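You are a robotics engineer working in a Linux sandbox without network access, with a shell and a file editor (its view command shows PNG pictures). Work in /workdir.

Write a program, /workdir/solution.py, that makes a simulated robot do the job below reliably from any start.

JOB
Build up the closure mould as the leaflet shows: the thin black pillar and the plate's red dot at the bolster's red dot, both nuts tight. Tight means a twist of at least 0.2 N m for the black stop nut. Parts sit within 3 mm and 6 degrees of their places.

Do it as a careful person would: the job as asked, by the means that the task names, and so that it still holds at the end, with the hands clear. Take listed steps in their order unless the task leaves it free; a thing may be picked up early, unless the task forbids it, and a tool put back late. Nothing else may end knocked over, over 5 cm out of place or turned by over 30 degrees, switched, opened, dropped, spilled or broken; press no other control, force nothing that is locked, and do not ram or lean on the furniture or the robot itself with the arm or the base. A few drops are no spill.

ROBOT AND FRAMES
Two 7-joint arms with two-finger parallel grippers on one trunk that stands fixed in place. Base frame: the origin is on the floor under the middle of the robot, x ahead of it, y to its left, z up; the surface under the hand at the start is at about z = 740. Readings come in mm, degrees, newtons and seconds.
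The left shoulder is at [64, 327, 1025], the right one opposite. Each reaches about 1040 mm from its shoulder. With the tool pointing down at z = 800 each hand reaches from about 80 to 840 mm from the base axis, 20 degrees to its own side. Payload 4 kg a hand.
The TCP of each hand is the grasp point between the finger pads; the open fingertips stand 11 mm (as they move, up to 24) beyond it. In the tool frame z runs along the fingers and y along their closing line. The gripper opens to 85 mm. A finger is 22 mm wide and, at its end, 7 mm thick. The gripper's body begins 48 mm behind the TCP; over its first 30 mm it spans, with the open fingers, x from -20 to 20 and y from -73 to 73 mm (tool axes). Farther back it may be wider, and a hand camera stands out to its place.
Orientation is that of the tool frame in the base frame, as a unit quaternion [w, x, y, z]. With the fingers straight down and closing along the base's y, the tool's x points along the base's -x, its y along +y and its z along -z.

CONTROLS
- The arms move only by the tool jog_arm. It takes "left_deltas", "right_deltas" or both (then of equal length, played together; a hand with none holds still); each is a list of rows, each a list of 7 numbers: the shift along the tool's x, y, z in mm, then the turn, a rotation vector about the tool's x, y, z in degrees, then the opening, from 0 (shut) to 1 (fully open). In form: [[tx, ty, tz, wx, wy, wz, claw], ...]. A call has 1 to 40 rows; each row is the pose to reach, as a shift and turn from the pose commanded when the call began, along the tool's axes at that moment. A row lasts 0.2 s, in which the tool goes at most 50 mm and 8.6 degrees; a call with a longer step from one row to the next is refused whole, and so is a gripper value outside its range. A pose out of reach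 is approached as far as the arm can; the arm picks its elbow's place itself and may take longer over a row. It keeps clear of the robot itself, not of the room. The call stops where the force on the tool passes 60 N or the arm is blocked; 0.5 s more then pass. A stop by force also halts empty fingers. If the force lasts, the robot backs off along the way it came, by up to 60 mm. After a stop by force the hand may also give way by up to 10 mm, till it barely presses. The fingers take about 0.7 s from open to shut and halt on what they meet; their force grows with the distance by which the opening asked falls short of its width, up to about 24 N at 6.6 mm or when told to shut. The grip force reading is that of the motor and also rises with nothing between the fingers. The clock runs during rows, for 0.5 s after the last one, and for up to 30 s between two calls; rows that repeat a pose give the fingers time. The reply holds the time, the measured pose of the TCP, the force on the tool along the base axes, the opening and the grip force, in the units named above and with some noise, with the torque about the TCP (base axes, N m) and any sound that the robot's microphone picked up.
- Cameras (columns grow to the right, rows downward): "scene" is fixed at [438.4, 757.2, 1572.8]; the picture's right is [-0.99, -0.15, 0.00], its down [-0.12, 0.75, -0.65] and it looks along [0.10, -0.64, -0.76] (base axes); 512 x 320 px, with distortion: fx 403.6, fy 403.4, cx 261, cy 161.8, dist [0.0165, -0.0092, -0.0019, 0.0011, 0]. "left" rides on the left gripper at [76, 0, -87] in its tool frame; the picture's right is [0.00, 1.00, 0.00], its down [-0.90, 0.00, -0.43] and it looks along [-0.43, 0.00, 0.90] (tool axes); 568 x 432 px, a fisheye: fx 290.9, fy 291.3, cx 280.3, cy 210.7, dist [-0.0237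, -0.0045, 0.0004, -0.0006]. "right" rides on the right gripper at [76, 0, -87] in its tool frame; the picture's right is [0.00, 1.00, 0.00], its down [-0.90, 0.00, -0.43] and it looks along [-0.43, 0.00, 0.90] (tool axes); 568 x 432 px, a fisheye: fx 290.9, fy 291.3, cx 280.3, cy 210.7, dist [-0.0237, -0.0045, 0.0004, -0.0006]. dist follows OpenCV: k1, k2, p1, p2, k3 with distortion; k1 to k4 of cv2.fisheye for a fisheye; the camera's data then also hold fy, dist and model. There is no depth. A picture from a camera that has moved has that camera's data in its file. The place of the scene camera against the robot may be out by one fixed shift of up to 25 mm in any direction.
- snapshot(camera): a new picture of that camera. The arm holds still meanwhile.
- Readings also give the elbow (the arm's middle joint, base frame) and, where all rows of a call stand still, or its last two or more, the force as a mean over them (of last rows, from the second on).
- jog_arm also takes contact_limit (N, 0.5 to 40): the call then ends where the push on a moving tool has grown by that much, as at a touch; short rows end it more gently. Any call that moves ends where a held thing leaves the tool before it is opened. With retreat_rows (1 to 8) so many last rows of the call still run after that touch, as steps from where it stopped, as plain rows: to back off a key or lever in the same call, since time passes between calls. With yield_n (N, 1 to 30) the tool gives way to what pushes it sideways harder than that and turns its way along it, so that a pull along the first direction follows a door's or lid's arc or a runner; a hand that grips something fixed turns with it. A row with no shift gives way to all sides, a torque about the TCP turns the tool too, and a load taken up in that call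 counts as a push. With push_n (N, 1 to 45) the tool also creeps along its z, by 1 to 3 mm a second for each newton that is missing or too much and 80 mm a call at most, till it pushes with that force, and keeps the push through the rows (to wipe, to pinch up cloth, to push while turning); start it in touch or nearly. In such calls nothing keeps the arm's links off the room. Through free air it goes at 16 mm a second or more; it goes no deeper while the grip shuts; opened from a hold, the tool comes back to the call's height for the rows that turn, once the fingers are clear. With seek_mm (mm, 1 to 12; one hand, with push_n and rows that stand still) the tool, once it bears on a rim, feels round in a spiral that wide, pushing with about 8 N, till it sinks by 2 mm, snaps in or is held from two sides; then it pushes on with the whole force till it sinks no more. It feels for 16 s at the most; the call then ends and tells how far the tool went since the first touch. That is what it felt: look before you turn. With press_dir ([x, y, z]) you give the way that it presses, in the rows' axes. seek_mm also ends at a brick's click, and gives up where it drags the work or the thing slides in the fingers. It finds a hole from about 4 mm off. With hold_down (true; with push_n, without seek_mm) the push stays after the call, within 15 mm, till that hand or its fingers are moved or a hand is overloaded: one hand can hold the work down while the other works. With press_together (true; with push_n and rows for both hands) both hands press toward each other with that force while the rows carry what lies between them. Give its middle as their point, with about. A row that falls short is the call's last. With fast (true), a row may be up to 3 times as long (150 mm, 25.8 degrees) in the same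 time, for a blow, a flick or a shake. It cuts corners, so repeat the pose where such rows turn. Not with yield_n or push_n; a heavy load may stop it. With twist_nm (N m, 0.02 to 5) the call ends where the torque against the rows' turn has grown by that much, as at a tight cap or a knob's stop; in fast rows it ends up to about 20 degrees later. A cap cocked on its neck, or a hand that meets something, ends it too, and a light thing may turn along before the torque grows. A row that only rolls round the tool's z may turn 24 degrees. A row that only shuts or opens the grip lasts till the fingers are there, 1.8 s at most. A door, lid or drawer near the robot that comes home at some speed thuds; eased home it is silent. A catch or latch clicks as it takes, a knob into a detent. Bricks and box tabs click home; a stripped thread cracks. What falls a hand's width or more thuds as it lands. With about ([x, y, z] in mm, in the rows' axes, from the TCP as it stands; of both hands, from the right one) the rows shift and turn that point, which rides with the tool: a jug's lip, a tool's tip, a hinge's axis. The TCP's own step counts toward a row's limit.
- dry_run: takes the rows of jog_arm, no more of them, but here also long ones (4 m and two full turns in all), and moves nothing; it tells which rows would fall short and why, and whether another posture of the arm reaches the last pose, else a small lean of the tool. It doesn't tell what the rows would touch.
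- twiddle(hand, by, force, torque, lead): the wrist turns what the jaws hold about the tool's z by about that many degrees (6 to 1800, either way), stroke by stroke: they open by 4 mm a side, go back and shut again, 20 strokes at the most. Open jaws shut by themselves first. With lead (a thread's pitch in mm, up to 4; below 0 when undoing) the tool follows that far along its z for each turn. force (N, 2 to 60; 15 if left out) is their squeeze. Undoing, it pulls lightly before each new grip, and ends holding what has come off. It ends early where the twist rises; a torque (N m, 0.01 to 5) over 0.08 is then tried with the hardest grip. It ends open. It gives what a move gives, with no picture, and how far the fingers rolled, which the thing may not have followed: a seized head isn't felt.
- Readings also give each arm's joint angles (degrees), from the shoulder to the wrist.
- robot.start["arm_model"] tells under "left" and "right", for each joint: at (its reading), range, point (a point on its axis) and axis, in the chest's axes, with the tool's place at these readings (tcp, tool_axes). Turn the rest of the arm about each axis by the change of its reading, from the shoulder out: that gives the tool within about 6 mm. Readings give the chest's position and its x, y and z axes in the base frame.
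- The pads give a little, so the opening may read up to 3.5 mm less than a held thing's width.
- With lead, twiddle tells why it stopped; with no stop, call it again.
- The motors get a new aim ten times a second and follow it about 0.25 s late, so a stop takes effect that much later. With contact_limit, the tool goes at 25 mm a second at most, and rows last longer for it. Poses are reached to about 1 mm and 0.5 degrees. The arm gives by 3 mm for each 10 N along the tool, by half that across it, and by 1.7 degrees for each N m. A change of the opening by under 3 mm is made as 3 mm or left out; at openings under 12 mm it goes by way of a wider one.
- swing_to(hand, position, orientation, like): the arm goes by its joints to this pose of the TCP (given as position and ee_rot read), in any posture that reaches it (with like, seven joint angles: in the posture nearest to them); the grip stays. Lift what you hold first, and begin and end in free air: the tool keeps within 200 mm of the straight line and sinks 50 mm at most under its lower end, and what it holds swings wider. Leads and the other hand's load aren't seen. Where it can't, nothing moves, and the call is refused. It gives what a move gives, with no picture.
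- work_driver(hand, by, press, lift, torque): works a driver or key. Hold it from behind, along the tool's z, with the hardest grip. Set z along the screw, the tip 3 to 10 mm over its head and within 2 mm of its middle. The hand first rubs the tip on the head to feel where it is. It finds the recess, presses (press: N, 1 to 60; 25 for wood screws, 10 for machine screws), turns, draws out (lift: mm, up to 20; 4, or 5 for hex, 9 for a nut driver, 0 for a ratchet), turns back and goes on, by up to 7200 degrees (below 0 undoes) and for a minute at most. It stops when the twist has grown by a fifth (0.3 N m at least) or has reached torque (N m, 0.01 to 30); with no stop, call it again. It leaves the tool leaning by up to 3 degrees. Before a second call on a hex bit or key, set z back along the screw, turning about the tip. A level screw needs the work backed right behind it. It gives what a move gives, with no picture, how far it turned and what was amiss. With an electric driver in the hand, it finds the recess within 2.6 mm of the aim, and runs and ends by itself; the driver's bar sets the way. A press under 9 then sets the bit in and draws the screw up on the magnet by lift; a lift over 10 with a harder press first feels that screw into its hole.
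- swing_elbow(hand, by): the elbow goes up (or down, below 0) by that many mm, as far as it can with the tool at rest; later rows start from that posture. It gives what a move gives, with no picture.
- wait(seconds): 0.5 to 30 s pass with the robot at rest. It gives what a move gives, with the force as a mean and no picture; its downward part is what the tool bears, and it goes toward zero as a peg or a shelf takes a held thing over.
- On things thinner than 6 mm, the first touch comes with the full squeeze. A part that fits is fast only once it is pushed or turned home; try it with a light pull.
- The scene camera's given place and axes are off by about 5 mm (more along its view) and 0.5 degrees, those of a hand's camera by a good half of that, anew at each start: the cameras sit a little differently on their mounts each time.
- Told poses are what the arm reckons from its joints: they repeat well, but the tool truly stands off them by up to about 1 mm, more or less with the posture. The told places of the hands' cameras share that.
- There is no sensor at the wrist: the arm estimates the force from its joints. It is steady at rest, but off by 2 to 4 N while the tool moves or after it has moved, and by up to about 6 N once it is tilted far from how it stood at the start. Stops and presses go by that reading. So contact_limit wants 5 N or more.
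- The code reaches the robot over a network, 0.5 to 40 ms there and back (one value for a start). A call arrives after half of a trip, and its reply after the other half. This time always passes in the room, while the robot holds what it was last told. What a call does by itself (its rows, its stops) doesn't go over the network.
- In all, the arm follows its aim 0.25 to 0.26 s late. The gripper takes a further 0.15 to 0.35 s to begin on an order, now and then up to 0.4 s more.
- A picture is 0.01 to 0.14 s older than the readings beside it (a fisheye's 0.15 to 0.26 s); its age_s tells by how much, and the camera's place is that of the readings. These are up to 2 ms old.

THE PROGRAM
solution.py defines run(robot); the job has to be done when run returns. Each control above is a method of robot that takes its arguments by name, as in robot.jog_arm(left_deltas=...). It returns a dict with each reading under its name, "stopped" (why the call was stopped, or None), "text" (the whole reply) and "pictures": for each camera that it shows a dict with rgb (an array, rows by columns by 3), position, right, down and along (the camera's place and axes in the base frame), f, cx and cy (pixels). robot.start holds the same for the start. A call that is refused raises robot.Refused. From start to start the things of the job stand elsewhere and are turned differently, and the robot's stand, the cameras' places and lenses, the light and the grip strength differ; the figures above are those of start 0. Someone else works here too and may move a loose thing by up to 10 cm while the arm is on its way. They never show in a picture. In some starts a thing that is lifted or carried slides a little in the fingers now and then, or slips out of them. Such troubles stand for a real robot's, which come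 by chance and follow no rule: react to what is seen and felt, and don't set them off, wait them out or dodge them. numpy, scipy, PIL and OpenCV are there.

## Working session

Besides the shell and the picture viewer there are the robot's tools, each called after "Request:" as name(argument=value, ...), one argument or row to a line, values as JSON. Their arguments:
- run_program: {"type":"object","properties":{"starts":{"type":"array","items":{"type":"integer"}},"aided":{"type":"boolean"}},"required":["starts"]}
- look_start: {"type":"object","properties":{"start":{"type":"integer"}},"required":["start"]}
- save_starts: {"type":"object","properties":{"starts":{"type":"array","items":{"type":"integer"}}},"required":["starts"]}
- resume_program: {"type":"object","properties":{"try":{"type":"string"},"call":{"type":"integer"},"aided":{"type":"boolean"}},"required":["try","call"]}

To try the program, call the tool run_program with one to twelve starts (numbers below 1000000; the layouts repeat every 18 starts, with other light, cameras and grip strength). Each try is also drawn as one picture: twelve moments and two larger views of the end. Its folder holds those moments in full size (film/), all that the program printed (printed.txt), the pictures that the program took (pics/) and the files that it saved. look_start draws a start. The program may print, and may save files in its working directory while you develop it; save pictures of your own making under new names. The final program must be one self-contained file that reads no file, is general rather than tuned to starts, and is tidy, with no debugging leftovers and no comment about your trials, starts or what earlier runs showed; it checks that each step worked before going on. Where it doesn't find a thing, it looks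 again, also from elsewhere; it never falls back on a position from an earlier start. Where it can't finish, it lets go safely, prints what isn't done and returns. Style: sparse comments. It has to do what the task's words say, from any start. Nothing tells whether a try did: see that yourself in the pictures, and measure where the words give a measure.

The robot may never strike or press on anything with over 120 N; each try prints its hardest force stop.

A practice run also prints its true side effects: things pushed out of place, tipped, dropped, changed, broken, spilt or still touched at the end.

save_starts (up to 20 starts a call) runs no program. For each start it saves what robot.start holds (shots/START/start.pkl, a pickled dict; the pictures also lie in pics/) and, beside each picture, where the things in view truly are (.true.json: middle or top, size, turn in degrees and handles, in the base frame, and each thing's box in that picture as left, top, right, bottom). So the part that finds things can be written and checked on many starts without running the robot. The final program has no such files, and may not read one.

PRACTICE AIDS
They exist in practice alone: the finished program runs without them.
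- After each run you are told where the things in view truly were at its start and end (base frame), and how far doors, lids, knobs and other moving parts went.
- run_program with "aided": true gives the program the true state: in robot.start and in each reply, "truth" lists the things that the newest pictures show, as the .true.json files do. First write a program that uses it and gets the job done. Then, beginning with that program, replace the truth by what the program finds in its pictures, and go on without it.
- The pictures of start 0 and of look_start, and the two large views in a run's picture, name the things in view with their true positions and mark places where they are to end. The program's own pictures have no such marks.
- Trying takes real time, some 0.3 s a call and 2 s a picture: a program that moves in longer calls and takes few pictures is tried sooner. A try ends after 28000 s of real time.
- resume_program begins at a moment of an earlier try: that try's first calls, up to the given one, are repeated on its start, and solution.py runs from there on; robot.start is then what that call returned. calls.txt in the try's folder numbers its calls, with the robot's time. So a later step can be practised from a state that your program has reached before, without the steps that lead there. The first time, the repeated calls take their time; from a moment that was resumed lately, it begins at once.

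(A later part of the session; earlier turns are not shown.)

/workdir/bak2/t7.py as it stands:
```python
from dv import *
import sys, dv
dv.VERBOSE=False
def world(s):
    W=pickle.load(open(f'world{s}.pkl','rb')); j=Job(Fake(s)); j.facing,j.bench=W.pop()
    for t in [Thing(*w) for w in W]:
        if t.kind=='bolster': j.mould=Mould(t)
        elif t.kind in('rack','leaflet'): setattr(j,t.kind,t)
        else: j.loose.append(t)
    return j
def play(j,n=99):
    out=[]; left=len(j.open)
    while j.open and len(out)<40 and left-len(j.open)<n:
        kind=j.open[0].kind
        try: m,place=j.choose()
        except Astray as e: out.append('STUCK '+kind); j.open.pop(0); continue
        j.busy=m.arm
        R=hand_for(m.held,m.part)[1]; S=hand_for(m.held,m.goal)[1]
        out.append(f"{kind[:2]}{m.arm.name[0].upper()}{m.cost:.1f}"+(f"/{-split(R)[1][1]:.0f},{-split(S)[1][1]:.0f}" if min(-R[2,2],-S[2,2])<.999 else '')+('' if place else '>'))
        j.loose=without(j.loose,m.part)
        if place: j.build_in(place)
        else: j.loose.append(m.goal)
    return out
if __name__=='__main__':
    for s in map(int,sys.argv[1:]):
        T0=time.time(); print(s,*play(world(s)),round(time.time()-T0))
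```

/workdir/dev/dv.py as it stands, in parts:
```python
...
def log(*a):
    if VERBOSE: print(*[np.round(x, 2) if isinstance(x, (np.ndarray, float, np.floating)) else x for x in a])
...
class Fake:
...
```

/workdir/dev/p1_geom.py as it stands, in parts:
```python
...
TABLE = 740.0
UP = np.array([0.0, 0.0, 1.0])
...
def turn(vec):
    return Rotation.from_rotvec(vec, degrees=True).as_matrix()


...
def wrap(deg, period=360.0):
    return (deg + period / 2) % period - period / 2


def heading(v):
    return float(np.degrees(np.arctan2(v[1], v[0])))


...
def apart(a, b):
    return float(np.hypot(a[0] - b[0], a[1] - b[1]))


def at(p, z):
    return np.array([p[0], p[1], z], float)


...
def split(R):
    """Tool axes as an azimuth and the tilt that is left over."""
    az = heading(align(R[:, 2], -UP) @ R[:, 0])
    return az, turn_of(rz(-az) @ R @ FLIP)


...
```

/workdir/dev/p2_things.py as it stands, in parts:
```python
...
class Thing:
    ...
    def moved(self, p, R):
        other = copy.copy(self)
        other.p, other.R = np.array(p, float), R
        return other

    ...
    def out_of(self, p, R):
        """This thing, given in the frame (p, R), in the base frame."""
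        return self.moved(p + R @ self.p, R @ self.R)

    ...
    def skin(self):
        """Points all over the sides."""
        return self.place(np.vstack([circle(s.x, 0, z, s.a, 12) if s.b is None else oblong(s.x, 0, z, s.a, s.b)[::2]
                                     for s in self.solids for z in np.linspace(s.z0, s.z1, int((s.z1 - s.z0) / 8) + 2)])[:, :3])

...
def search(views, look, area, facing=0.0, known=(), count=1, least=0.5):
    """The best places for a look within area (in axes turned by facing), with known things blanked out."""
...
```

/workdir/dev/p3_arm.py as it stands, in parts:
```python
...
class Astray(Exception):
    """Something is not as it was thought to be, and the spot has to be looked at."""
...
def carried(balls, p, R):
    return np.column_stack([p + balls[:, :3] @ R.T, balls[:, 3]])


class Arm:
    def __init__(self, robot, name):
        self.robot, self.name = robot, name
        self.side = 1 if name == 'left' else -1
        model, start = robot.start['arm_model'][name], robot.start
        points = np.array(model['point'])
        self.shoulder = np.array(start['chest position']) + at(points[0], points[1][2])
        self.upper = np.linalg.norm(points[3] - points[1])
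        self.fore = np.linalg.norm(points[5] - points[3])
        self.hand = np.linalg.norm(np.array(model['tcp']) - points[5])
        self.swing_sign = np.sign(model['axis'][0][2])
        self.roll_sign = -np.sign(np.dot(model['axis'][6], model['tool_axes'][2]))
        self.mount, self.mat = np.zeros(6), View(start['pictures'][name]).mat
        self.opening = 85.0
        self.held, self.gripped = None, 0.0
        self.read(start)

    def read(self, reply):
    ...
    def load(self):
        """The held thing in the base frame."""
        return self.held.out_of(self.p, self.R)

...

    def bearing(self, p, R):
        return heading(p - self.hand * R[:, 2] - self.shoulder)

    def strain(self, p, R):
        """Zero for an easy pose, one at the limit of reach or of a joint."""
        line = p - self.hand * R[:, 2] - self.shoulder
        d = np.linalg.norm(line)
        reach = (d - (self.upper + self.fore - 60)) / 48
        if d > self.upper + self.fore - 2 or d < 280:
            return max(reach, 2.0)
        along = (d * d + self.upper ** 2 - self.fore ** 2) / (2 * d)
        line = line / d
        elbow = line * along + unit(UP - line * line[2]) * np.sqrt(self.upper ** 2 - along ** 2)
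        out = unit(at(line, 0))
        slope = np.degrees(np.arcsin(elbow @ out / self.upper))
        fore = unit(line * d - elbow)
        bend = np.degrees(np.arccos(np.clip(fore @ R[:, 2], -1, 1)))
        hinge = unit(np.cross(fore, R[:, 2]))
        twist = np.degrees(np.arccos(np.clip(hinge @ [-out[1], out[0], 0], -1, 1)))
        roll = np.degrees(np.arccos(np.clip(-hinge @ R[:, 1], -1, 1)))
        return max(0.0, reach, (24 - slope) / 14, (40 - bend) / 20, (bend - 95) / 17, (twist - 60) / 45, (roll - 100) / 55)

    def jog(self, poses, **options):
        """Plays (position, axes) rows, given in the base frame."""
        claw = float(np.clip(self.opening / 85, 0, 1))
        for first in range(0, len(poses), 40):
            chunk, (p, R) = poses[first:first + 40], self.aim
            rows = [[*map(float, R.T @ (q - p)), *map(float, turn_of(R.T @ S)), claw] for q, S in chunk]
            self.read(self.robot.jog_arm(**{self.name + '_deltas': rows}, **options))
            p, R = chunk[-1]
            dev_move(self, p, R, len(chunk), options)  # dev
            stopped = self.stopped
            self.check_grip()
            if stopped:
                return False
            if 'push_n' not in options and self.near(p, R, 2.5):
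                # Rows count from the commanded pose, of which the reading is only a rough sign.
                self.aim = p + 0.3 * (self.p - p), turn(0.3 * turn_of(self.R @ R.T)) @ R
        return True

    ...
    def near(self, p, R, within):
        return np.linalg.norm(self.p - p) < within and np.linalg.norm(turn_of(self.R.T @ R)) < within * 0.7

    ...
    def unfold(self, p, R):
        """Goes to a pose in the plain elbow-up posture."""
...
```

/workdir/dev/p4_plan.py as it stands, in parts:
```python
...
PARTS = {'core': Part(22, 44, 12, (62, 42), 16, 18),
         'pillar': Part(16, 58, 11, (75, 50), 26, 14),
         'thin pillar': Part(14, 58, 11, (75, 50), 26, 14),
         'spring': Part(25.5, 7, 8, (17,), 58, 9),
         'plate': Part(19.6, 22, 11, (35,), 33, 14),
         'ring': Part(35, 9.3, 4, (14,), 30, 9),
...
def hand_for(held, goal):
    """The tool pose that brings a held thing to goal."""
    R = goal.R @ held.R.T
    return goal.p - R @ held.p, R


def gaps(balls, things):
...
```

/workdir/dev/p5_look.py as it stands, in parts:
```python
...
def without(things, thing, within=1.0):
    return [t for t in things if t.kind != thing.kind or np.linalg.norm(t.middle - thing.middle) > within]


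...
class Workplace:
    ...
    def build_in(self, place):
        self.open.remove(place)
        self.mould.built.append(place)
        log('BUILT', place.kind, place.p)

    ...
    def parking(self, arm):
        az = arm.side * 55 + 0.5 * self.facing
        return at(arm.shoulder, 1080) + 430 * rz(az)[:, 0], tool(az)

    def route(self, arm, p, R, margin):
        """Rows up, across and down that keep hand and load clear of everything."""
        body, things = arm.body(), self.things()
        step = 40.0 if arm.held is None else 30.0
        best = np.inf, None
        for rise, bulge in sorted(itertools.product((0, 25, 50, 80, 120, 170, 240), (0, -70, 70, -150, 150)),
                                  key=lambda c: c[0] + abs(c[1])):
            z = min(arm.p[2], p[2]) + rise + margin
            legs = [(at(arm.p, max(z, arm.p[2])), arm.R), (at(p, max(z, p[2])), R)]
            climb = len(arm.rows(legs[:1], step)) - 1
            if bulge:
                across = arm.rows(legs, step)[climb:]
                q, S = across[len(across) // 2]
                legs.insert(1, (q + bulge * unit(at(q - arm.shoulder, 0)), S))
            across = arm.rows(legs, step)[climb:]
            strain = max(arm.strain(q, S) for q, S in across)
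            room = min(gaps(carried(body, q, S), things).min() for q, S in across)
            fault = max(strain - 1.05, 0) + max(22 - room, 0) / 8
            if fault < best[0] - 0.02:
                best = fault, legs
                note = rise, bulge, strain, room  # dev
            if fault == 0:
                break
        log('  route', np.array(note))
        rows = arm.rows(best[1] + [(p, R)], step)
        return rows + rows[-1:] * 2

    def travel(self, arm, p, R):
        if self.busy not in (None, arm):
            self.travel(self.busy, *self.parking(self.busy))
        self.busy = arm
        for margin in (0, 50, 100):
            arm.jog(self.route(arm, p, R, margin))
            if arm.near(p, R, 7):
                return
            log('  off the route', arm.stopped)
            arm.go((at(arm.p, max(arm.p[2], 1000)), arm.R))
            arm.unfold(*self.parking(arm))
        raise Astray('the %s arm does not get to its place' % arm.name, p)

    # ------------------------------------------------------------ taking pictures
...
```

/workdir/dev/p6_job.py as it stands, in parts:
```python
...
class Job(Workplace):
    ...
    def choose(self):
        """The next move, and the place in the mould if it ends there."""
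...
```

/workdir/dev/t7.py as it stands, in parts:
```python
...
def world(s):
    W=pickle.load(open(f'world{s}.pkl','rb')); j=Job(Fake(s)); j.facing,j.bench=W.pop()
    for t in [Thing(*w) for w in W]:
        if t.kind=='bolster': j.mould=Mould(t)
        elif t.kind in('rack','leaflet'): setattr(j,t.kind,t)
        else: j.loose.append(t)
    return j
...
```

```bash
cd /workdir/dev; cat > t51.py <<'E'
from dv import *
import re
R0=Fake(11)
def fk(m,q):
    pts=np.array(m['point'],float); ax=np.array(m['axis'],float); tcp=np.array(m['tcp'],float); T=np.array(m['tool_axes'],float)
    for k in range(7):
        S=turn(ax[k]*(q[k]-m['at'][k])); c=pts[k].copy()
        pts[k:]=c+(pts[k:]-c)@S.T; ax[k:]=ax[k:]@S.T; tcp=c+S@(tcp-c); T=T@S.T
    o=np.array(R0.start['chest position'])
    return pts+o,tcp+o,T
out=[]
for f in sorted(glob.glob('/workdir/runs/01[367]*/log.txt')):
    for l in open(f):
        m=re.search(r'mv (l|r) \d+ (.*)to \[(.*?)\] err \[(.*?)\].* q \[(.*?)\]',l)
        if not m: continue
        name={'l':'left','r':'right'}[m[1]]; q=np.array(m[5].split(),float); err=np.linalg.norm(np.array(m[4].split(),float))
        P,t,T=fk(R0.start['arm_model'][name],q); o=[60,-330 if name=='left' else 330]
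        out.append((round(min(apart(P[5],o),apart(t,o))),round(err),f[14:25],l[:12],t.round(),q))
out.sort(key=lambda o:o[0])
for o in out[:30]: print(o)
print('large errors')
for o in out:
    if o[1]>3 and 'start83' not in o[2] and o[4][2]>915: print(o)
E
python t51.py
```

```text
(72, 52, '017_start83', '[467 1106s] ', array([ 218., -255.,  960.]), array([  74.,   53.,  -44.,   64.,   68.,   94., -121.]))
(72, 36, '017_start83', '[468 1106s] ', array([ 218., -255.,  960.]), array([  74.,   53.,  -44.,   64.,   68.,   94., -120.]))
(76, 1, '017_start83', '[373 837s]  ', array([ 288., -262.,  956.]), array([ 94.,  46.,  14.,  68.,  33.,  66., -97.]))
(81, 33, '017_start83', '[444 1038s] ', array([ 219., -347.,  965.]), array([ 66.,  53., -48.,  57.,  60.,  75., -73.]))
(81, 37, '017_start83', '[445 1039s] ', array([ 219., -347.,  965.]), array([ 66.,  53., -48.,  57.,  60.,  75., -73.]))
(93, 72, '017_start83', '[447 1051s] ', array([ 222., -330., 1007.]), array([ 65.,  50., -50.,  55.,  58.,  80., -71.]))
(93, 0, '017_start83', '[448 1052s] ', array([ 222., -330., 1007.]), array([ 65.,  50., -50.,  55.,  58.,  80., -71.]))
(98, 117, '017_start83', '[450 1065s] ', array([ 237., -333., 1064.]), array([ 67.,  49., -50.,  45.,  58.,  87., -65.]))
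(98, 906, '017_start83', '[472 1123s] ', array([ 238., -207., 1238.]), array([ 93.,  44.,  21.,  15.,  24., 118., -72.]))
(98, 0, '017_start83', '[473 1124s] ', array([ 238., -207., 1238.]), array([ 93.,  44.,  21.,  15.,  24., 118., -72.]))
(100, 305, '017_start83', '[470 1122s] ', array([ 238., -208., 1236.]), array([ 92.,  43.,  13.,  17.,  30., 117., -74.]))
(106, 1, '017_start83', '[451 1066s] ', array([ 244., -329., 1062.]), array([ 66.,  49., -50.,  45.,  57.,  87., -65.]))
(111, 46, '017_start83', '[435 990s]  ', array([ 338., -258.,  854.]), array([ 79.,  74., -13.,  28.,  50., 100.,  62.]))
(111, 133, '017_start83', '[436 991s]  ', array([ 338., -261.,  865.]), array([ 79.,  73., -13.,  28.,  50., 100.,  63.]))
(154, 107, '017_start83', '[438 1004s] ', array([ 362., -224.,  923.]), array([ 72.,  70., -30.,  26.,  62., 110.,  58.]))
(154, 80, '017_start83', '[439 1005s] ', array([ 362., -224.,  923.]), array([ 72.,  70., -30.,  26.,  62., 110.,  58.]))
(162, 9, '017_start83', '[442 1024s] ', array([ 358., -202.,  993.]), array([ 87.,  73.,  94.,  21., -45., 117.,  85.]))
(163, 155, '017_start83', '[441 1018s] ', array([ 358., -206.,  967.]), array([ 72.,  67., -27.,  23.,  58., 115.,  59.]))
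(176, 1, '016_start26', '[276 592s]  ', array([ 451., -186.,  821.]), array([  90.,   75.,   44.,   52.,   11.,   72., -105.]))
(176, 0, '016_start26', '[281 601s]  ', array([ 454., -189.,  834.]), array([  90.,   74.,   44.,   52.,   12.,   72., -105.]))
(185, 1, '016_start26', '[278 595s]  ', array([ 463., -186.,  794.]), array([  89.,   78.,   44.,   51.,   11.,   70., -107.]))
(185, 5, '016_start26', '[279 598s]  ', array([ 460., -182.,  780.]), array([  89.,   79.,   44.,   51.,   10.,   70., -108.]))
(185, 0, '016_start26', '[280 600s]  ', array([ 460., -182.,  780.]), array([  89.,   79.,   44.,   51.,   10.,   70., -108.]))
(196, 1, '016_start24', '[279 586s]  ', array([468., 174., 833.]), array([  95.,   64.,   41.,   81.,   29.,   40., -108.]))
(204, 2, '017_start82', '[306 659s]  ', array([475., 280., 838.]), array([ 84.,  64.,  29.,  60.,  23.,  47., -87.]))
(217, 4, '016_start26', '[317 881s]  ', array([432., 221., 838.]), array([  71.,   53.,    0.,   74.,   46.,   51., -100.]))
(222, 1, '016_start24', '[282 590s]  ', array([493., 165., 763.]), array([  92.,   72.,   41.,   79.,   28.,   35., -110.]))
(222, 0, '016_start24', '[283 591s]  ', array([493., 165., 763.]), array([  92.,   72.,   41.,   79.,   28.,   35., -110.]))
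(222, 0, '016_start24', '[284 593s]  ', array([492., 164., 814.]), array([  92.,   66.,   41.,   80.,   28.,   38., -107.]))
(223, 1, '016_start24', '[281 587s]  ', array([495., 163., 799.]), array([  92.,   68.,   41.,   80.,   29.,   37., -108.]))
large errors
(315, 5, '017_start21', '[31 86s]    ', array([ 446., -434.,  930.]), array([ 62.,  67.,  -8.,  22.,   9.,  61., -97.]))
(502, 7, '017_start88', '[153 329s]  ', array([ 541., -156.,  917.]), array([ 50.,  55.,  15.,  43., -13.,  78.,   5.]))
(509, 7, '016_start32', '[148 317s]  ', array([496., -56., 916.]), array([ 40.,  43.,  -4.,  67.,   4.,  70., -14.]))
(516, 6, '016_start23', '[138 306s]  ', array([498., -57., 916.]), array([44., 43.,  6., 67., -5., 70., -8.]))
(519, 6, '017_start89', '[131 301s]  ', array([ 591., -152.,  916.]), array([ 39.,  56., -14.,  43.,  16.,  71., -20.]))
(554, 5, '016_start30', '[290 629s]  ', array([566., 100., 921.]), array([ 50.,  58.,  33.,  39., -27.,  88., -45.]))
(561, 7, '017_start19', '[146 330s]  ', array([ 593., -114.,  922.]), array([ 44.,  56.,  14.,  40., -12.,  79.,  -4.]))
(564, 5, '017_start82', '[234 503s]  ', array([586.,  75., 932.]), array([ 47.,  53.,  24.,  46., -17.,  80., -30.]))
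(566, 5, '016_start30', '[277 603s]  ', array([586.,  72., 934.]), array([ 50.,  54.,  34.,  46., -25.,  82., -27.]))
(566, 6, '017_start73', '[156 345s]  ', array([ 598., -107.,  920.]), array([ 38.,  56.,  -4.,  40.,   4.,  78., -10.]))
(568, 6, '016_start23', '[220 467s]  ', array([538.,  22., 941.]), array([ 27.,  45., -20.,  61.,  14.,  76.,  46.]))
(572, 7, '017_start88', '[140 304s]  ', array([ 633., -154.,  916.]), array([ 43.,  62.,  15.,  29., -15.,  78.,  10.]))
(573, 6, '016_start23', '[246 524s]  ', array([560.,  52., 918.]), array([ 34.,  51.,  -8.,  51.,   6.,  79., -10.]))
(574, 6, '016_start32', '[230 482s]  ', array([546.,  18., 937.]), array([ 28.,  45., -17.,  61.,  13.,  75.,  46.]))
(575, 6, '016_start22', '[212 461s]  ', array([546.,  19., 940.]), array([ 27.,  45., -19.,  61.,  14.,  75.,  46.]))
(578, 5, '013_start18', '[265 591s]  ', array([642.,  70., 945.]), array([ 46.,  54.,  26.,  43., -15.,  75., -30.]))
(580, 5, '017_start72', '[216 449s]  ', array([643.,  65., 943.]), array([ 40.,  53.,   8.,  43.,   1.,  74., -36.]))
(580, 6, '017_start82', '[152 342s]  ', array([543.,  -8., 917.]), array([33., 44., -4., 65.,  3., 71., -7.]))
(583, 6, '016_start22', '[240 515s]  ', array([570.,  48., 917.]), array([ 34.,  52.,  -7.,  49.,   6.,  80., -10.]))
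(584, 5, '016_start32', '[260 539s]  ', array([573.,  46., 922.]), array([34., 51., -6., 50.,  5., 79., -9.]))
(584, 5, '017_start88', '[176 379s]  ', array([544.,  -5., 919.]), array([ 44.,  44.,  20.,  66., -15.,  72.,   5.]))
(585, 5, '016_start30', '[262 571s]  ', array([545.,  -3., 922.]), array([ 43.,  44.,  18.,  65., -13.,  73., -71.]))
(586, 4, '016_start31', '[166 376s]  ', array([543.,  -2., 919.]), array([ 41.,  43.,  14.,  67., -10.,  71., -73.]))
(591, 5, '016_start32', '[274 572s]  ', array([565., -23., 917.]), array([32., 48., -6., 57.,  4., 75., -7.]))
(592, 6, '016_start23', '[125 281s]  ', array([588., -56., 919.]), array([39., 54.,  8., 44., -6., 82., -3.]))
(593, 5, '016_start24', '[217 449s]  ', array([589.,  63., 930.]), array([ 29.,  54., -17.,  44.,  10.,  81.,  49.]))
(600, 6, '017_start73', '[201 444s]  ', array([592.,  51., 919.]), array([ 38.,  54.,   8.,  44.,  -7.,  82., -78.]))
(602, 6, '013_start19', '[170 361s]  ', array([592.,  46., 921.]), array([ 40.,  54.,  14.,  44., -11.,  83., -75.]))
(604, 5, '016_start32', '[162 342s]  ', array([494.,  92., 916.]), array([25., 32., -6., 88.,  4., 60., -1.]))
(605, 7, '016_start33', '[132 289s]  ', array([636., -54., 916.]), array([33., 51., -3., 52.,  4., 66., -6.]))
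(608, 5, '016_start22', '[146 326s]  ', array([499.,  95., 916.]), array([34., 32.,  9., 88., -5., 60.,  6.]))
(611, 6, '017_start72', '[133 288s]  ', array([592.,  -7., 918.]), array([30., 46., -5., 61.,  4., 68., -4.]))
(619, 5, '016_start26', '[213 460s]  ', array([595.,  19., 936.]), array([ 33.,  51.,   0.,  47.,   0.,  82., -33.]))
(621, 5, '016_start26', '[173 380s]  ', array([637.,  99., 924.]), array([ 28.,  58., -18.,  38.,   8.,  75.,  38.]))
(623, 6, '016_start26', '[118 273s]  ', array([637., -63., 919.]), array([33., 57., -3., 38.,  2., 79., -4.]))
(626, 5, '013_start18', '[239 530s]  ', array([589.,  -5., 921.]), array([34., 49.,  7., 54., -6., 78., 17.]))
(628, 6, '017_start89', '[158 349s]  ', array([598.,  -1., 916.]), array([ 25.,  52., -18.,  51.,  15.,  79.,   5.]))
(629, 6, '013_start19', '[156 328s]  ', array([591.,  48., 917.]), array([ 40.,  38.,  22.,  80., -19.,  53.,  16.]))
(632, 4, '017_start72', '[203 423s]  ', array([595.,  -8., 927.]), array([29., 49., -5., 53.,  4., 78., 12.]))
(636, 6, '013_start20', '[140 304s]  ', array([ 734., -103.,  916.]), array([ 42.,  61.,  32.,  38., -31.,  62.,   8.]))
(639, 5, '017_start73', '[179 396s]  ', array([589.,  42., 916.]), array([28., 42.,  0., 69., -1., 64.,  3.]))
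(641, 6, '016_start33', '[218 451s]  ', array([685.,  23., 940.]), array([ 34.,  56.,   7.,  37.,   0.,  77., -31.]))
(643, 74, '017_start88', '[290 599s]  ', array([ 501., -141.,  928.]), array([  9.,  31., -22.,  90.,  13.,  61., -35.]))
(645, 6, '017_start19', '[246 534s]  ', array([616.,   2., 923.]), array([ 36.,  53.,  15.,  46., -12.,  82., -40.]))
(647, 4, '016_start26', '[159 347s]  ', array([546.,  97., 918.]), array([ 20.,  38., -10.,  77.,   7.,  66.,  14.]))
(647, 8, '016_start30', '[132 291s]  ', array([631.,  -4., 917.]), array([28., 52., -6., 49.,  5., 75., -2.]))
(648, 5, '017_start79', '[235 485s]  ', array([687.,  20., 940.]), array([ 33.,  56.,   6.,  37.,   0.,  77., -30.]))
(650, 6, '017_start88', '[124 277s]  ', array([636.,  -3., 917.]), array([ 37.,  52.,  19.,  50., -16.,  75.,   8.]))
(651, 7, '016_start33', '[116 261s]  ', array([728., -59., 919.]), array([29., 54., -3., 49.,  3., 53., -2.]))
(652, 7, '016_start30', '[318 687s]  ', array([616.,  33., 917.]), array([28., 46.,  0., 61.,  0., 68.,  3.]))
(655, 6, '017_start82', '[206 445s]  ', array([637.,  -5., 920.]), array([26., 52., -9., 49.,  6., 74., 12.]))
(656, 5, '017_start19', '[231 506s]  ', array([638., -27., 931.]), array([ 35.,  50.,  16.,  51., -10.,  76., -23.]))
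(658, 6, '017_start79', '[135 291s]  ', array([733., -52., 927.]), array([ 25.,  54., -12.,  49.,  12.,  53.,  -5.]))
(664, 4, '017_start21', '[3 21s]     ', array([ 691.,  -27., 1004.]), array([ 17.,  46., -24.,  53.,  14.,  60.,   9.]))
(664, 6, '017_start88', '[242 511s]  ', array([585., -76., 934.]), array([  9.,  48., -38.,  63.,  28.,  78.,  48.]))
(665, 5, '017_start73', '[255 550s]  ', array([639., -38., 938.]), array([ 27.,  49.,  -2.,  51.,   4.,  76., -30.]))
(668, 5, '013_start20', '[267 542s]  ', array([688., -30., 933.]), array([ 35.,  52.,  19.,  48., -10.,  71., -22.]))
(670, 6, '016_start31', '[238 508s]  ', array([593., -76., 932.]), array([ 29.,  43.,   8.,  64.,  -6.,  73., -22.]))
(671, 4, '017_start74', '[234 484s]  ', array([689., -35., 931.]), array([ 34.,  52.,  17.,  48.,  -8.,  71., -23.]))
(672, 6, '016_start23', '[110 256s]  ', array([585.,  90., 916.]), array([28., 42.,  7., 69., -5., 69., 10.]))
(672, 5, '017_start19', '[259 557s]  ', array([668.,   9., 930.]), array([30., 56.,  4., 38., -4., 80.,  3.]))
(673, 6, '017_start72', '[120 265s]  ', array([685.,  -4., 917.]), array([26., 53., -5., 48.,  4., 67.,  0.]))
(676, 6, '017_start79', '[222 460s]  ', array([647., -60., 929.]), array([22., 42., -4., 68.,  2., 57.,  4.]))
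(677, 5, '016_start22', '[104 250s]  ', array([586.,  99., 918.]), array([30., 42., 12., 69., -8., 70., 12.]))
(681, 6, '016_start22', '[172 378s]  ', array([590., 101., 918.]), array([ 35.,  43.,  23.,  69., -16.,  71., -58.]))
(681, 6, '017_start79', '[324 669s]  ', array([663., -18., 920.]), array([27., 54., -1., 44.,  1., 77.,  3.]))
(682, 5, '016_start30', '[305 664s]  ', array([614., 108., 925.]), array([ 30.,  42.,  13.,  68.,  -6.,  67., -33.]))
(682, 5, '017_start73', '[241 525s]  ', array([ 592., -100.,  924.]), array([ 16.,  43., -15.,  67.,  11.,  71.,  15.]))
(684, 5, '016_start24', '[159 329s]  ', array([546., 153., 923.]), array([ 13.,  35., -12.,  82.,   8.,  64.,  18.]))
(684, 6, '016_start33', '[147 314s]  ', array([645.,  96., 917.]), array([22., 41., -1., 72.,  3., 55., -9.]))
(684, 5, '017_start74', '[153 325s]  ', array([646.,  50., 918.]), array([23., 49., -6., 55.,  5., 71.,  2.]))
(685, 5, '013_start19', '[225 467s]  ', array([642., -32., 935.]), array([ 27.,  54.,   0.,  41.,   0.,  85., -27.]))
(686, 6, '013_start18', '[225 498s]  ', array([682.,  -8., 926.]), array([28., 53.,  4., 46., -8., 70., 21.]))
(690, 5, '017_start88', '[229 486s]  ', array([ 549., -157.,  920.]), array([  5.,  41., -29.,  76.,  21.,  73.,   9.]))
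(693, 5, '017_start74', '[166 348s]  ', array([645.,  41., 922.]), array([23., 54., -9., 44.,  7., 82., 16.]))
(695, 6, '013_start20', '[294 592s]  ', array([712.,   0., 924.]), array([27., 57.,  1., 38., -1., 73.,  4.]))
(695, 4, '017_start74', '[84 202s]   ', array([781.,  32., 956.]), array([ 28.,  56.,   5.,  38.,   7.,  64., -28.]))
(698, 168, '013_start20', '[43 113s]   ', array([627., 158., 937.]), array([ 33.,  37.,  24.,  78., -12.,  57., -16.]))
(698, 6, '013_start20', '[308 618s]  ', array([715., -59., 924.]), array([ 31.,  55.,  16.,  43.,  -6.,  73., -37.]))
(698, 6, '017_start74', '[262 534s]  ', array([716.,   2., 917.]), array([28., 58.,  5., 37., -5., 73.,  5.]))
(700, 7, '016_start33', '[247 512s]  ', array([715.,  53., 925.]), array([ 25.,  56.,  -3.,  40.,  10.,  75., -44.]))
(703, 114, '017_start79', '[302 623s]  ', array([ 624., -114.,  942.]), array([22., 41.,  2., 66., -1., 68.,  0.]))
(705, 6, '017_start74', '[292 590s]  ', array([717., -64., 918.]), array([ 31.,  56.,  18.,  42.,  -8.,  74., -36.]))
(705, 6, '017_start79', '[195 404s]  ', array([731.,  90., 923.]), array([ 24.,  62., -11.,  32.,  -4.,  66.,  33.]))
(707, 5, '017_start89', '[228 491s]  ', array([635., -81., 932.]), array([ 22.,  50.,  -3.,  50.,   2.,  81., -25.]))
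(711, 4, '017_start79', '[181 371s]  ', array([646.,  96., 923.]), array([ 16.,  46., -12.,  61.,   9.,  68.,   3.]))
(711, 161, '017_start79', '[285 587s]  ', array([ 607., -160.,  942.]), array([ 31.,  38.,  23.,  74., -13.,  66., -27.]))
(713, 6, '017_start72', '[148 313s]  ', array([597., 146., 920.]), array([18., 40., -2., 72.,  2., 67., -5.]))
(716, 6, '013_start20', '[321 642s]  ', array([659., -62., 918.]), array([24., 56.,  0., 40.,  0., 85.,  6.]))
(718, 7, '017_start19', '[120 281s]  ', array([684.,  49., 917.]), array([ 29.,  56.,  16.,  41., -14.,  80.,  11.]))
(719, 6, '016_start26', '[104 248s]  ', array([638., 100., 916.]), array([21., 49., -2., 55.,  2., 76.,  8.]))
(727, 5, '013_start20', '[237 492s]  ', array([ 645., -109.,  920.]), array([23., 49.,  5., 54., -3., 77., 26.]))
(727, 4, '017_start89', '[215 466s]  ', array([ 599., -158.,  924.]), array([ 12.,  44., -14.,  65.,  12.,  76.,  19.]))
(728, 5, '016_start33', '[161 340s]  ', array([647., 100., 923.]), array([18., 50., -8., 52.,  6., 78., 20.]))
(730, 5, '017_start19', '[191 424s]  ', array([684.,  50., 924.]), array([23., 56.,  1., 39., -4., 81., 38.]))
(732, 4, '017_start81', '[22 53s]    ', array([ 751.,    9., 1000.]), array([ 16.,  55., -23.,  35.,  11.,  69.,  17.]))
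(733, 4, '017_start74', '[221 460s]  ', array([ 647., -111.,  926.]), array([22., 49.,  4., 53., -3., 78., 26.]))
(740, 6, '013_start20', '[117 254s]  ', array([738.,  46., 921.]), array([ 30.,  58.,  27.,  39., -26.,  74.,  18.]))
(749, 6, '017_start82', '[116 266s]  ', array([636., 151., 917.]), array([15., 46., -5., 61.,  4., 73., 11.]))
(751, 149, '017_start74', '[270 548s]  ', array([ 674., -206.,  937.]), array([ 28.,  44.,  25.,  65.,  -9.,  66., -41.]))
(754, 5, '017_start79', '[114 255s]  ', array([730.,  94., 921.]), array([19., 53., -1., 47.,  1., 68., -5.]))
(761, 518, '013_start21', '[139 328s]  ', array([691., -96., 949.]), array([22., 58.,  8., 30., -7., 92., 13.]))
(771, 6, '013_start20', '[196 406s]  ', array([733.,  44., 918.]), array([ 24.,  61.,  18.,  31., -24.,  81.,  47.]))
(774, 4, '016_start33', '[191 400s]  ', array([735., -47., 929.]), array([ 16.,  60., -12.,  32.,   2.,  78.,  39.]))
(775, 6, '017_start74', '[180 374s]  ', array([735.,  50., 927.]), array([ 16.,  61., -14.,  30.,   5.,  80.,  37.]))
(777, 6, '017_start79', '[209 433s]  ', array([734., -58., 920.]), array([ 16.,  60., -10.,  33.,   1.,  78.,  40.]))
(785, 6, '013_start18', '[212 472s]  ', array([688., 145., 921.]), array([ 25.,  55.,  26.,  44., -21.,  84., -52.]))
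(786, 5, '017_start72', '[174 364s]  ', array([689., 145., 920.]), array([ 20.,  54.,  11.,  44.,  -9.,  82., -57.]))
(799, 6, '016_start33', '[176 368s]  ', array([734.,  99., 920.]), array([ 11.,  58., -15.,  38.,   5.,  76.,  41.]))
(806, 5, '017_start74', '[194 406s]  ', array([ 737., -107.,  918.]), array([ 11.,  58., -12.,  38.,   2.,  76.,  42.]))
(854, 345, '016_start32', '[113 254s]  ', array([670., 268., 953.]), array([ 7., 47.,  3., 52., -2., 82., -3.]))
(865, 5, '017_start21', '[153 331s]  ', array([ 484., -428.,  917.]), array([-14.,  25.,  -2., 100.,   2.,  55.,  -4.]))
(866, 5, '017_start75', '[136 273s]  ', array([ 486., -426.,  916.]), array([ -9.,  25.,   5., 100.,  -2.,  55.,   0.]))
(886, 254, '016_start31', '[216 466s]  ', array([ 673., -313.,  932.]), array([ 0., 46., -3., 58.,  2., 75., 11.]))
(918, 6, '013_start21', '[258 561s]  ', array([ 382., -531.,  933.]), array([-25.,  17.,   9., 109.,  -3.,  54.,   6.]))
(932, 5, '017_start75', '[202 403s]  ', array([ 460., -512.,  933.]), array([-15.,  25.,  14.,  97.,  -7.,  60., -14.]))
(936, 5, '013_start21', '[355 750s]  ', array([ 467., -515.,  935.]), array([-25.,  25.,  -1.,  96.,   1.,  59., -22.]))
(946, 5, '017_start81', '[357 710s]  ', array([618., 437., 939.]), array([-16.,  40., -10.,  69.,   7.,  71., -39.]))
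(952, 6, '013_start21', '[228 510s]  ', array([ 548., -487.,  916.]), array([-18.,  34.,   0.,  84.,   0.,  62.,   3.]))
(955, 19, '013_start21', '[1064 4593s]', array([ 409., -559.,  923.]), array([  99.,  -42.,  106.,  104.,   43.,   69., -135.]))
(956, 84, '013_start21', '[986 4340s] ', array([ 409., -560.,  917.]), array([ 105.,  -34.,  122.,  104.,   32.,   61., -137.]))
(959, 19, '013_start21', '[1046 4556s]', array([ 408., -566.,  925.]), array([ 103.,  -34.,  119.,  104.,   34.,   62., -133.]))
(959, 20, '013_start21', '[1082 4630s]', array([ 408., -565.,  923.]), array([  98.,  -45.,  102.,  104.,   47.,   72., -138.]))
(1016, 111, '017_start81', '[575 1286s] ', array([682., 476., 956.]), array([ -4.,  51.,  27.,  46., -21.,  86.,  15.]))
(1038, 4, '013_start18', '[267 598s]  ', array([ 308., -678., 1080.]), array([-18.,  20.,  54.,  83., -17.,  85.,  17.]))
(1038, 4, '016_start24', '[219 457s]  ', array([ 301., -685., 1085.]), array([-35.,  16.,  29.,  82.,  -8.,  83.,   8.]))
(1039, 4, '017_start89', '[64 174s]   ', array([ 307., -679., 1086.]), array([-40.,  16.,  21.,  81.,  -6.,  84.,   6.]))
(1040, 4, '017_start82', '[96 227s]   ', array([ 313., -679., 1078.]), array([-16.,  22.,  57.,  82., -18.,  86.,  18.]))
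(1041, 4, '017_start19', '[177 393s]  ', array([ 310., -681., 1086.]), array([-27.,  18.,  40.,  81., -12.,  85.,  12.]))
(1041, 4, '017_start73', '[52 152s]   ', array([ 303., -687., 1083.]), array([-31.,  17.,  35.,  82., -10.,  83.,  10.]))
(1041, 4, '017_start74', '[63 158s]   ', array([ 303.,  686., 1081.]), array([-32.,  17.,  33.,  82.,  -9.,  83.,  10.]))
(1042, 4, '016_start32', '[262 546s]  ', array([ 309., -682., 1083.]), array([-35.,  17.,  28.,  81.,  -8.,  84.,   8.]))
(1042, 4, '017_start72', '[335 899s]  ', array([ 301.,  684., 1081.]), array([-56.,  16.,   0.,  81.,   0.,  83.,   0.]))
(1042, 5, '017_start73', '[340 725s]  ', array([ 308., -682., 1075.]), array([-21.,  20.,  50.,  83., -16.,  84.,  16.]))
(1043, 4, '017_start88', '[362 917s]  ', array([ 300.,  685., 1083.]), array([-18.,  21.,  56.,  82., -17.,  86.,  18.]))
(1044, 5, '016_start23', '[84 210s]   ', array([ 312., -687., 1087.]), array([-36.,  17.,  27.,  80.,  -8.,  84.,   8.]))
(1044, 5, '017_start74', '[182 380s]  ', array([ 310.,  686., 1080.]), array([-38.,  17.,  24.,  81.,  -7.,  83.,   7.]))
(1045, 4, '016_start33', '[178 373s]  ', array([ 310.,  686., 1080.]), array([-39.,  17.,  23.,  81.,  -7.,  83.,   7.]))
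(1046, 6, '017_start82', '[78 189s]   ', array([ 303.,  690., 1075.]), array([-39.,  17.,  24.,  82.,  -7.,  82.,   7.]))
(1048, 4, '016_start31', '[107 255s]  ', array([ 305.,  689., 1075.]), array([-24.,  20.,  46.,  82., -14.,  84.,  14.]))
(1066, 141, '017_start81', '[487 961s]  ', array([681., 539., 959.]), array([-23.,  54., -14.,  38.,  11.,  88.,   0.]))
```

```bash
cd /workdir/runs; grep -E '^\[(14[6-9]|15[0-6]) ' 017_start88/log.txt | cut -c1-200
```

```text
[146 314s]     mv l 2  to [680.2 271.2 829.3] err [-0.6 -0.1 -0. ] [ 0.1  0.  -0.1] F [-2.7  0.1  0.5] w 15.8 q [ 17  51  23  70 -21  58   8] 
[147 316s]     mv l 6  to [680.  271.1 879.3] err [-0.4 -0.   0.4] [ 0.1  0.1 -0.1] F [-0.1  0.4 -2.1] w 15.8 q [ 17  48  24  67 -19  64   7] 
[147 316s]   route [80.    0.    0.51 27.67]
[148 321s]     mv l 23  to [ 541.7 -154.2  899.5] err [ 0.6 -0.1 -0.3] [-0.3 -0.2  0. ] F [-1.   0.2 -1.5] w 15.5 q [ 50  55  14  46 -12  75   5] 
[149 321s]   in hand pillar [ 0.3  0.5 -0.1] [ 0.1 -0. ] 0.9 * [ 0.3  0.5 -0.2] [ 0.1 -0. ] 0.87  [-0.   0.5 -0.9] [ 1.2 -0. ] 0.85   true err [-1.6  1.   1.5]
[149 321s]   mould [-0.36  0.65  0.17] 0.05 0.77
[150 322s]     mv l 3  to [ 542.  -153.5  880.8] err [ 0.  -0.1 -0.2] [ 0.1  0.1 -0. ] F [ 0.  -0.4 -0.3] w 15.5 q [ 50  56  14  47 -12  73   5] 
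[151 325s]     mv l 14 {'contact_limit': 14} to [ 542.  -153.5  843.8] err [ 0.1 -0.3  7.5] [-0.  0. -0.] F [-4.1  3.9  9.4] w 15.5 q [ 50  58  15  49 -14  69   6] 
[151 325s]   short by straight 1.5
[152 327s]     mv l 2  to [ 542.1 -153.8  851.3] err [-0.1  0.1  0. ] [0. 0. 0.] F [-1.1  1.5  0.8] w 24.1 q [ 50  58  15  49 -14  69   6] 
[153 329s]     mv l 7  to [ 542.1 -153.8  922.3] err [ 0.2  0.4 -7.2] [ 0.  0. -0.] F [-0.7  0.2 -1. ] w 24.1 q [ 50  55  15  43 -13  78   5] 
[154 329s]   seat pillar [ 76.  -46.   26.5] 1.6:0.50 3.8:0.53 6.1:0.54 20.7:0.33 True true err [-1.1  0.9  0.2]
[154 329s]   route [  0.   150.     0.87  61.8 ]
[155 336s]     mv l 28  to [ 306.7  682.2 1080. ] err [-2.1 -1.   1.3] [ 0.2 -0.2  0. ] F [-0.2  0.4  0.4] w 24.1 q [-19  20  53  83 -16  85  17] 
[155 336s]   route [  0.    70.     0.89 232.24]
[156 340s]     mv r 18  to [ 434.5 -176.2  983. ] err [ 1.  -0.3  0. ] [ 0.  -0.3  0.2] F [-0.1  0.8  0.5] w 84.8 q [  27   16    6   99   -2   64 -100] 
```

```bash
cd /workdir/dev; mkdir -p ../bak3; cp p*.py ../bak3/; python - <<'E'
def sub(f,a,b):
    s=open(f).read(); assert s.count(a)==1,(f,a,s.count(a)); open(f,'w').write(s.replace(a,b))
sub('p3_arm.py',"""        self.held, self.gripped = None, 0.0
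""","""        self.held, self.gripped = None, 0.0
        self.barred = []
""")
sub('p3_arm.py',"""    def bearing(self, p, R):
        return heading(p - self.hand * R[:, 2] - self.shoulder)
""","""    def wrist(self, p, R):
        return p - self.hand * R[:, 2]

    def bearing(self, p, R):
        return heading(self.wrist(p, R) - self.shoulder)
""")
sub('p3_arm.py','''        """Zero for an easy pose, one at the limit of reach or of a joint."""
        line = p - self.hand * R[:, 2] - self.shoulder
        d = np.linalg.norm(line)
        reach = (d - (self.upper + self.fore - 60)) / 48
        if d > self.upper + self.fore - 2 or d < 280:
''','''        """Zero for an easy pose, one at the limit of reach or of a joint, or close to the other arm."""
        wrist = self.wrist(p, R)
        line = wrist - self.shoulder
        d = np.linalg.norm(line)
        reach = max((d - (self.upper + self.fore - 60)) / 48, (240 - apart(wrist, self.shoulder * [1, -1, 1])) / 50)
        if d > self.upper + self.fore - 2 or d < 280 or any(np.linalg.norm(wrist - w) < 60 for w in self.barred):
''')
sub('p3_arm.py',"""            if stopped:
                return False
""","""            if stopped or first + 40 < len(poses) and not self.near(p, R, 10):
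                return False
""")
sub('p5_look.py','''            if fault < best[0] - 0.02:
                best = fault, legs
                note = rise, bulge, strain, room  # dev
            if fault == 0:
                break
        log('  route', np.array(note))
        rows = arm.rows(best[1] + [(p, R)], step)
        return rows + rows[-1:] * 2
''','''            if fault < best[0] - 0.02:
                best = fault, legs, across
                note = rise, bulge, strain, room  # dev
            if fault == 0:
                break
        log('  route', np.array(note))
        rows = arm.rows((self.lowered(arm, best[2]) if arm.held and not margin else best[1]) + [(p, R)], step)
        return rows + rows[-1:] * 2

    def lowered(self, arm, rows):
        """The same way with the load kept low, yet above all loose things, which may have been moved."""
        body, things = arm.body(), self.things()
        tallest = max((t.skin()[:, 2].max() for t in self.loose), default=TABLE)
        floor = arm.p[2] + max(tallest + 6, TABLE + 45) - arm.load().skin()[:, 2].min()
        needed = [next((z for z in np.arange(floor, q[2], 8) if arm.strain(at(q, z), S) < 1
                        and gaps(carried(body, at(q, z), S), things).min() > 22), q[2]) for q, S in rows]
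        steps = abs(np.arange(len(rows))[:, None] - np.arange(len(rows)))
        heights = (needed - 40 * np.maximum(steps - 1, 0)).max(1)
        log('  lowered', np.round(heights).astype(int), 'from', round(rows[0][0][2]))
        return [(at(q, z), S) for (q, S), z in zip(rows, heights)]
''')
sub('p5_look.py','''            arm.unfold(*self.parking(arm))
        raise Astray('the %s arm''','''            arm.unfold(*self.parking(arm))
        arm.barred.append(arm.wrist(p, R))
        raise Astray('the %s arm''')
E
cat > t52.py <<'E'
from t7 import *
import dv
def play(j):
    stats=[]
    while j.open:
        m,place=j.choose(); arm=m.arm; kind=m.part.kind
        j.busy=arm; j.loose=without(j.loose,m.part)
        p,R=hand_for(m.held,m.part); arm.p,arm.R=p+50*UP,R; arm.aim=arm.p,arm.R; arm.width=PARTS[kind].width; arm.held=m.held
        arm.joints[6]=arm.roll_sign*wrap(split(R)[0]-arm.bearing(p,R))
        q,S=hand_for(m.held,m.goal); q=q+(PARTS[kind].entry+24 if place else 45)*UP
        T0=time.time(); rows=j.route(arm,q,S,0); T1=time.time()-T0
        old=j.route(arm,q,S,1e-6)
        def look(rows):
            fine=[(a[0]+s*(b[0]-a[0]),b[1]) for a,b in zip([arm.aim]+rows,rows) for s in (.5,1)]
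            z=[m.held.out_of(*r).skin()[:,2].min()-TABLE for r in rows[:-2]]
            return len(rows),round(np.mean(z)),round(max(z)),round(min(gaps(carried(arm.body(),*r),j.things()).min() for r in fine)),round(max(arm.strain(*r) for r in rows),2)
        print(kind,look(old),look(rows),round(T1,2))
        arm.held=None
        if place: j.build_in(place)
        else: j.loose.append(m.goal)
for s in map(int,sys.argv[1:]): play(world(s))
E
export OMP_NUM_THREADS=1 OPENBLAS_NUM_THREADS=1; python t52.py 11 9
```

```text
core (20, 121, 130, 23, 0.0) (20, 99, 119, 23, 0.0) 0.06
core (17, 138, 170, 23, np.float64(0.2)) (13, 109, 135, 23, 0.0) 0.08
core (26, 150, 170, 18, np.float64(0.92)) (24, 105, 135, 17, np.float64(0.52)) 0.13
core (29, 153, 170, 23, np.float64(0.54)) (27, 105, 135, 23, np.float64(0.12)) 0.14
pillar (15, 123, 136, 23, 0.0) (14, 103, 119, 22, 0.0) 0.05
pillar (22, 128, 136, 23, np.float64(0.35)) (23, 117, 135, 23, np.float64(0.35)) 0.1
pillar (17, 125, 136, 23, np.float64(0.44)) (18, 118, 135, 23, np.float64(0.43)) 0.08
thin pillar (11, 81, 81, 23, 0.0) (13, 67, 80, 23, 0.0) 0.03
spring (17, 129, 136, 25, 0.0) (16, 122, 136, 25, 0.0) 0.12
spring (9, 122, 136, 24, np.float64(0.36)) (9, 119, 136, 25, np.float64(0.3)) 0.05
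spring (14, 109, 136, 22, 0.0) (17, 83, 136, 25, np.float64(0.0)) 0.04
spring (15, 117, 136, 21, 0.0) (15, 90, 136, 25, np.float64(0.06)) 0.05
plate (27, 157, 169, 25, np.float64(0.48)) (24, 96, 134, 22, 0.0) 0.24
ring (18, 152, 170, 21, 0.0) (15, 125, 149, 21, 0.0) 0.16
ring (18, 151, 170, 22, 0.0) (18, 111, 149, 22, np.float64(0.0)) 0.15
ring (18, 151, 170, 21, np.float64(0.14)) (15, 116, 149, 21, np.float64(0.1)) 0.16
ring (19, 153, 170, 21, np.float64(0.57)) (15, 112, 141, 21, 0.0) 0.14
nut (22, 47, 50, 41, 0.0) (22, 45, 45, 39, 0.0) 0.02
nut (24, 139, 170, 31, np.float64(0.38)) (22, 98, 136, 25, np.float64(0.38)) 0.18
nut (14, 144, 170, 24, np.float64(0.66)) (11, 117, 133, 23, np.float64(0.13)) 0.1
nut (19, 86, 100, 30, np.float64(0.11)) (19, 51, 80, 25, np.float64(0.03)) 0.04
nut (15, 146, 170, 24, 0.0) (12, 116, 133, 24, 0.0) 0.11
core (12, 114, 130, 23, 0.0) (12, 104, 119, 23, 0.0) 0.04
core (19, 121, 130, 23, np.float64(0.56)) (19, 100, 119, 23, np.float64(0.34)) 0.06
core (22, 122, 130, 21, np.float64(0.87)) (22, 107, 130, 21, np.float64(0.62)) 0.29
core (17, 138, 170, 23, np.float64(0.46)) (13, 112, 135, 23, 0.0) 0.07
pillar (17, 125, 136, 23, 0.0) (16, 102, 119, 23, 0.0) 0.05
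pillar (24, 128, 136, 23, np.float64(0.32)) (26, 111, 135, 23, np.float64(0.31)) 0.09
pillar (19, 126, 136, 23, 0.0) (20, 112, 135, 23, 0.0) 0.08
thin pillar (13, 80, 81, 23, 0.0) (14, 64, 81, 23, 0.0) 0.02
spring (14, 127, 136, 23, np.float64(0.02)) (14, 125, 136, 23, 0.0) 0.09
spring (18, 129, 136, 25, np.float64(0.43)) (18, 110, 136, 25, np.float64(0.07)) 0.11
spring (9, 122, 136, 25, np.float64(0.66)) (9, 119, 136, 25, np.float64(0.49)) 0.04
spring (15, 117, 136, 24, np.float64(0.33)) (17, 84, 136, 25, np.float64(0.13)) 0.03
plate (46, 192, 215, 44, np.float64(1.16)) (50, 128, 215, 25, np.float64(1.07)) 0.65
plate (26, 128, 134, 22, 0.0) (26, 93, 134, 22, 0.0) 0.16
ring (15, 147, 170, 21, 0.0) (12, 114, 141, 21, 0.0) 0.1
ring (21, 154, 170, 21, np.float64(0.64)) (18, 108, 149, 21, np.float64(0.01)) 0.15
ring (11, 47, 50, 44, np.float64(0.22)) (11, 45, 45, 44, np.float64(0.21)) 0.01
ring (17, 150, 170, 22, 0.0) (15, 107, 133, 22, 0.0) 0.11
ring (12, 47, 50, 44, np.float64(0.09)) (12, 45, 45, 44, np.float64(0.1)) 0.01
ring (19, 153, 170, 21, 0.0) (24, 108, 141, 21, 0.0) 0.13
nut (25, 47, 50, 44, 0.0) (25, 45, 45, 33, 0.0) 0.02
nut (35, 115, 130, 31, np.float64(0.4)) (31, 69, 111, 25, np.float64(0.44)) 0.17
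nut (14, 144, 170, 24, np.float64(0.65)) (11, 116, 133, 23, np.float64(0.08)) 0.09
nut (22, 109, 130, 23, np.float64(0.31)) (22, 68, 115, 23, np.float64(0.31)) 0.08
nut (15, 146, 170, 24, np.float64(0.65)) (13, 113, 133, 24, np.float64(0.05)) 0.11
```

```bash
cd /workdir/dev; export OMP_NUM_THREADS=1 OPENBLAS_NUM_THREADS=1; python t7.py 0 1 2 3 7 9 10 11 16 18 19 20 21 | cut -c1-330; timeout 500 python t33.py 0 144
```

```text
12 w0 spring t90 (729,117) far703 gap6 STUCK 18s
13 w2 spring t90 (773,-120) far743 gap4 STUCK 9sTraceback (most recent call last):
  File "/workdir/dev/t7.py", line 28, in <module>
    T0=time.time(); j=world(s); j.hemmed=[t for t in j.loose if j.hemmed_in(t)]; print(s,[t.kind for t in j.hemmed],round(time.time()-T0),*play(j),round(time.time()-T0))
                                                                                                                                           ~~~~^^^
  File "/workdir/dev/t7.py", line 15, in play
    try: m,place=j.choose()
                 ~~~~~~~~^^
  File "p6_job", line 109, in choose
IndexError: list index out of range
multiprocessing.pool.RemoteTraceback: 
"""
Traceback (most recent call last):
  File "/workdir/dev/t33.py", line 36, in one
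    j,t,g=case(i); T0=time.time(); out=[]; ok=False
          ~~~~^^^
  File "/workdir/dev/t33.py", line 16, in case
    part=sorted([t for t in j.loose if t.kind==kind],key=lambda t:apart(t.p,j.mould.p))[0]
         ~~~~~~~~~~~~~~~~~~~~~~~~~~~~~~~~~~~~~~~~~~~~~~~~~~~~~~~~~~~~~~~~~~~~~~~~~~~~~~^^^
IndexError: list index out of range
"""

The above exception was the direct cause of the following exception:

Traceback (most recent call last):
  File "/workdir/dev/t33.py", line 53, in <module>
    for ok,l,out in p.imap(one,sel):
                    ~~~~~~^^^^^^^^^
IndexError: list index out of range
```

```bash
cd /workdir/dev; cat t48.py; python - <<'E'
import pickle,collections
for s in (0,1,2,3,7,9,10,11,16,18,19,20,21):
    W=pickle.load(open(f'/workdir/dev/world{s}.pkl','rb')); print(s,len(W),W[-1])
E
```

```text
from t7 import *
import dv, multiprocessing as mp
def one(r):
    R=Run(r); s=int(r.split('start')[1]); j=Job(Fake(s))
    first=[c for c in R.pics if c<24]
    mounts={R.pics[c][1]:R.pics[c][5] for c in R.pics}
    views=[R.view(c) for c in first]
    j.facing,j.bench=find_bench(views)
    b=j.find(views,'bolster',least=0.3)[0]
    ts=[n for n in R.notes if n[1]=='stock'][-1][2]
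    j.mould=Mould([t for t in ts if t.kind=='bolster'][0])
    L=j.find(views,'leaflet',least=0.3)[0]; j.leaflet=L
    views=[v.shifted(mounts[v.arm]) for v in views]
    j.leaflet=fit(L,views,[8,8,0,.5,.5,2])[0]
    j.take_stock(views)
    W=[(t.kind,t.p,t.R) for t in j.things() if t.kind!='stand']+[(j.facing,j.bench)]
    pickle.dump(W,open(f'world{s}.pkl','wb'))
    out=f'{r} {j.facing} {j.bench} bolster {b.score:.2f} leaflet {L.score:.2f} n={len(j.loose)} '
    for k in ('plate','core','spring','ring','nut'): out+=k+' '+' '.join('%.2f/%.2f'%(t.score,t.share) for t in j.loose if t.kind==k)+' '
    return out
if __name__=='__main__':
    with mp.Pool(2) as p:
        for o in p.imap(one,sys.argv[1:]): print(o)
0 22 (0.0, array([ 448., 1200., -592.,  728.]))
1 23 (0.0, array([ 448., 1184., -680.,  616.]))
2 23 (-1.0, array([ 497.60183106, 1234.140645  , -662.30246377,  631.39721541]))
3 23 (-45.0, array([ 497.80317396, 1142.6845584 , -678.82250994,  622.25396744]))
7 23 (1.0, array([ 497.07642966, 1234.61812869, -641.27161642,  650.23503154]))
9 23 (45.0, array([ 548.7148622 , 1284.10591463, -774.98903218,  520.43059095]))
10 23 (0.0, array([ 400., 1144., -584.,  720.]))
11 23 (0.0, array([ 344., 1088., -736.,  576.]))
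16 23 (0.0, array([ 400., 1136., -728.,  568.]))
18 23 (0.0, array([ 456., 1192., -584.,  720.]))
19 23 (0.0, array([ 456., 1184., -672.,  616.]))
20 23 (0.0, array([ 504., 1232., -672.,  616.]))
21 23 (-45.0, array([ 497.80317396, 1233.19422639, -678.82250994,  622.25396744]))
```

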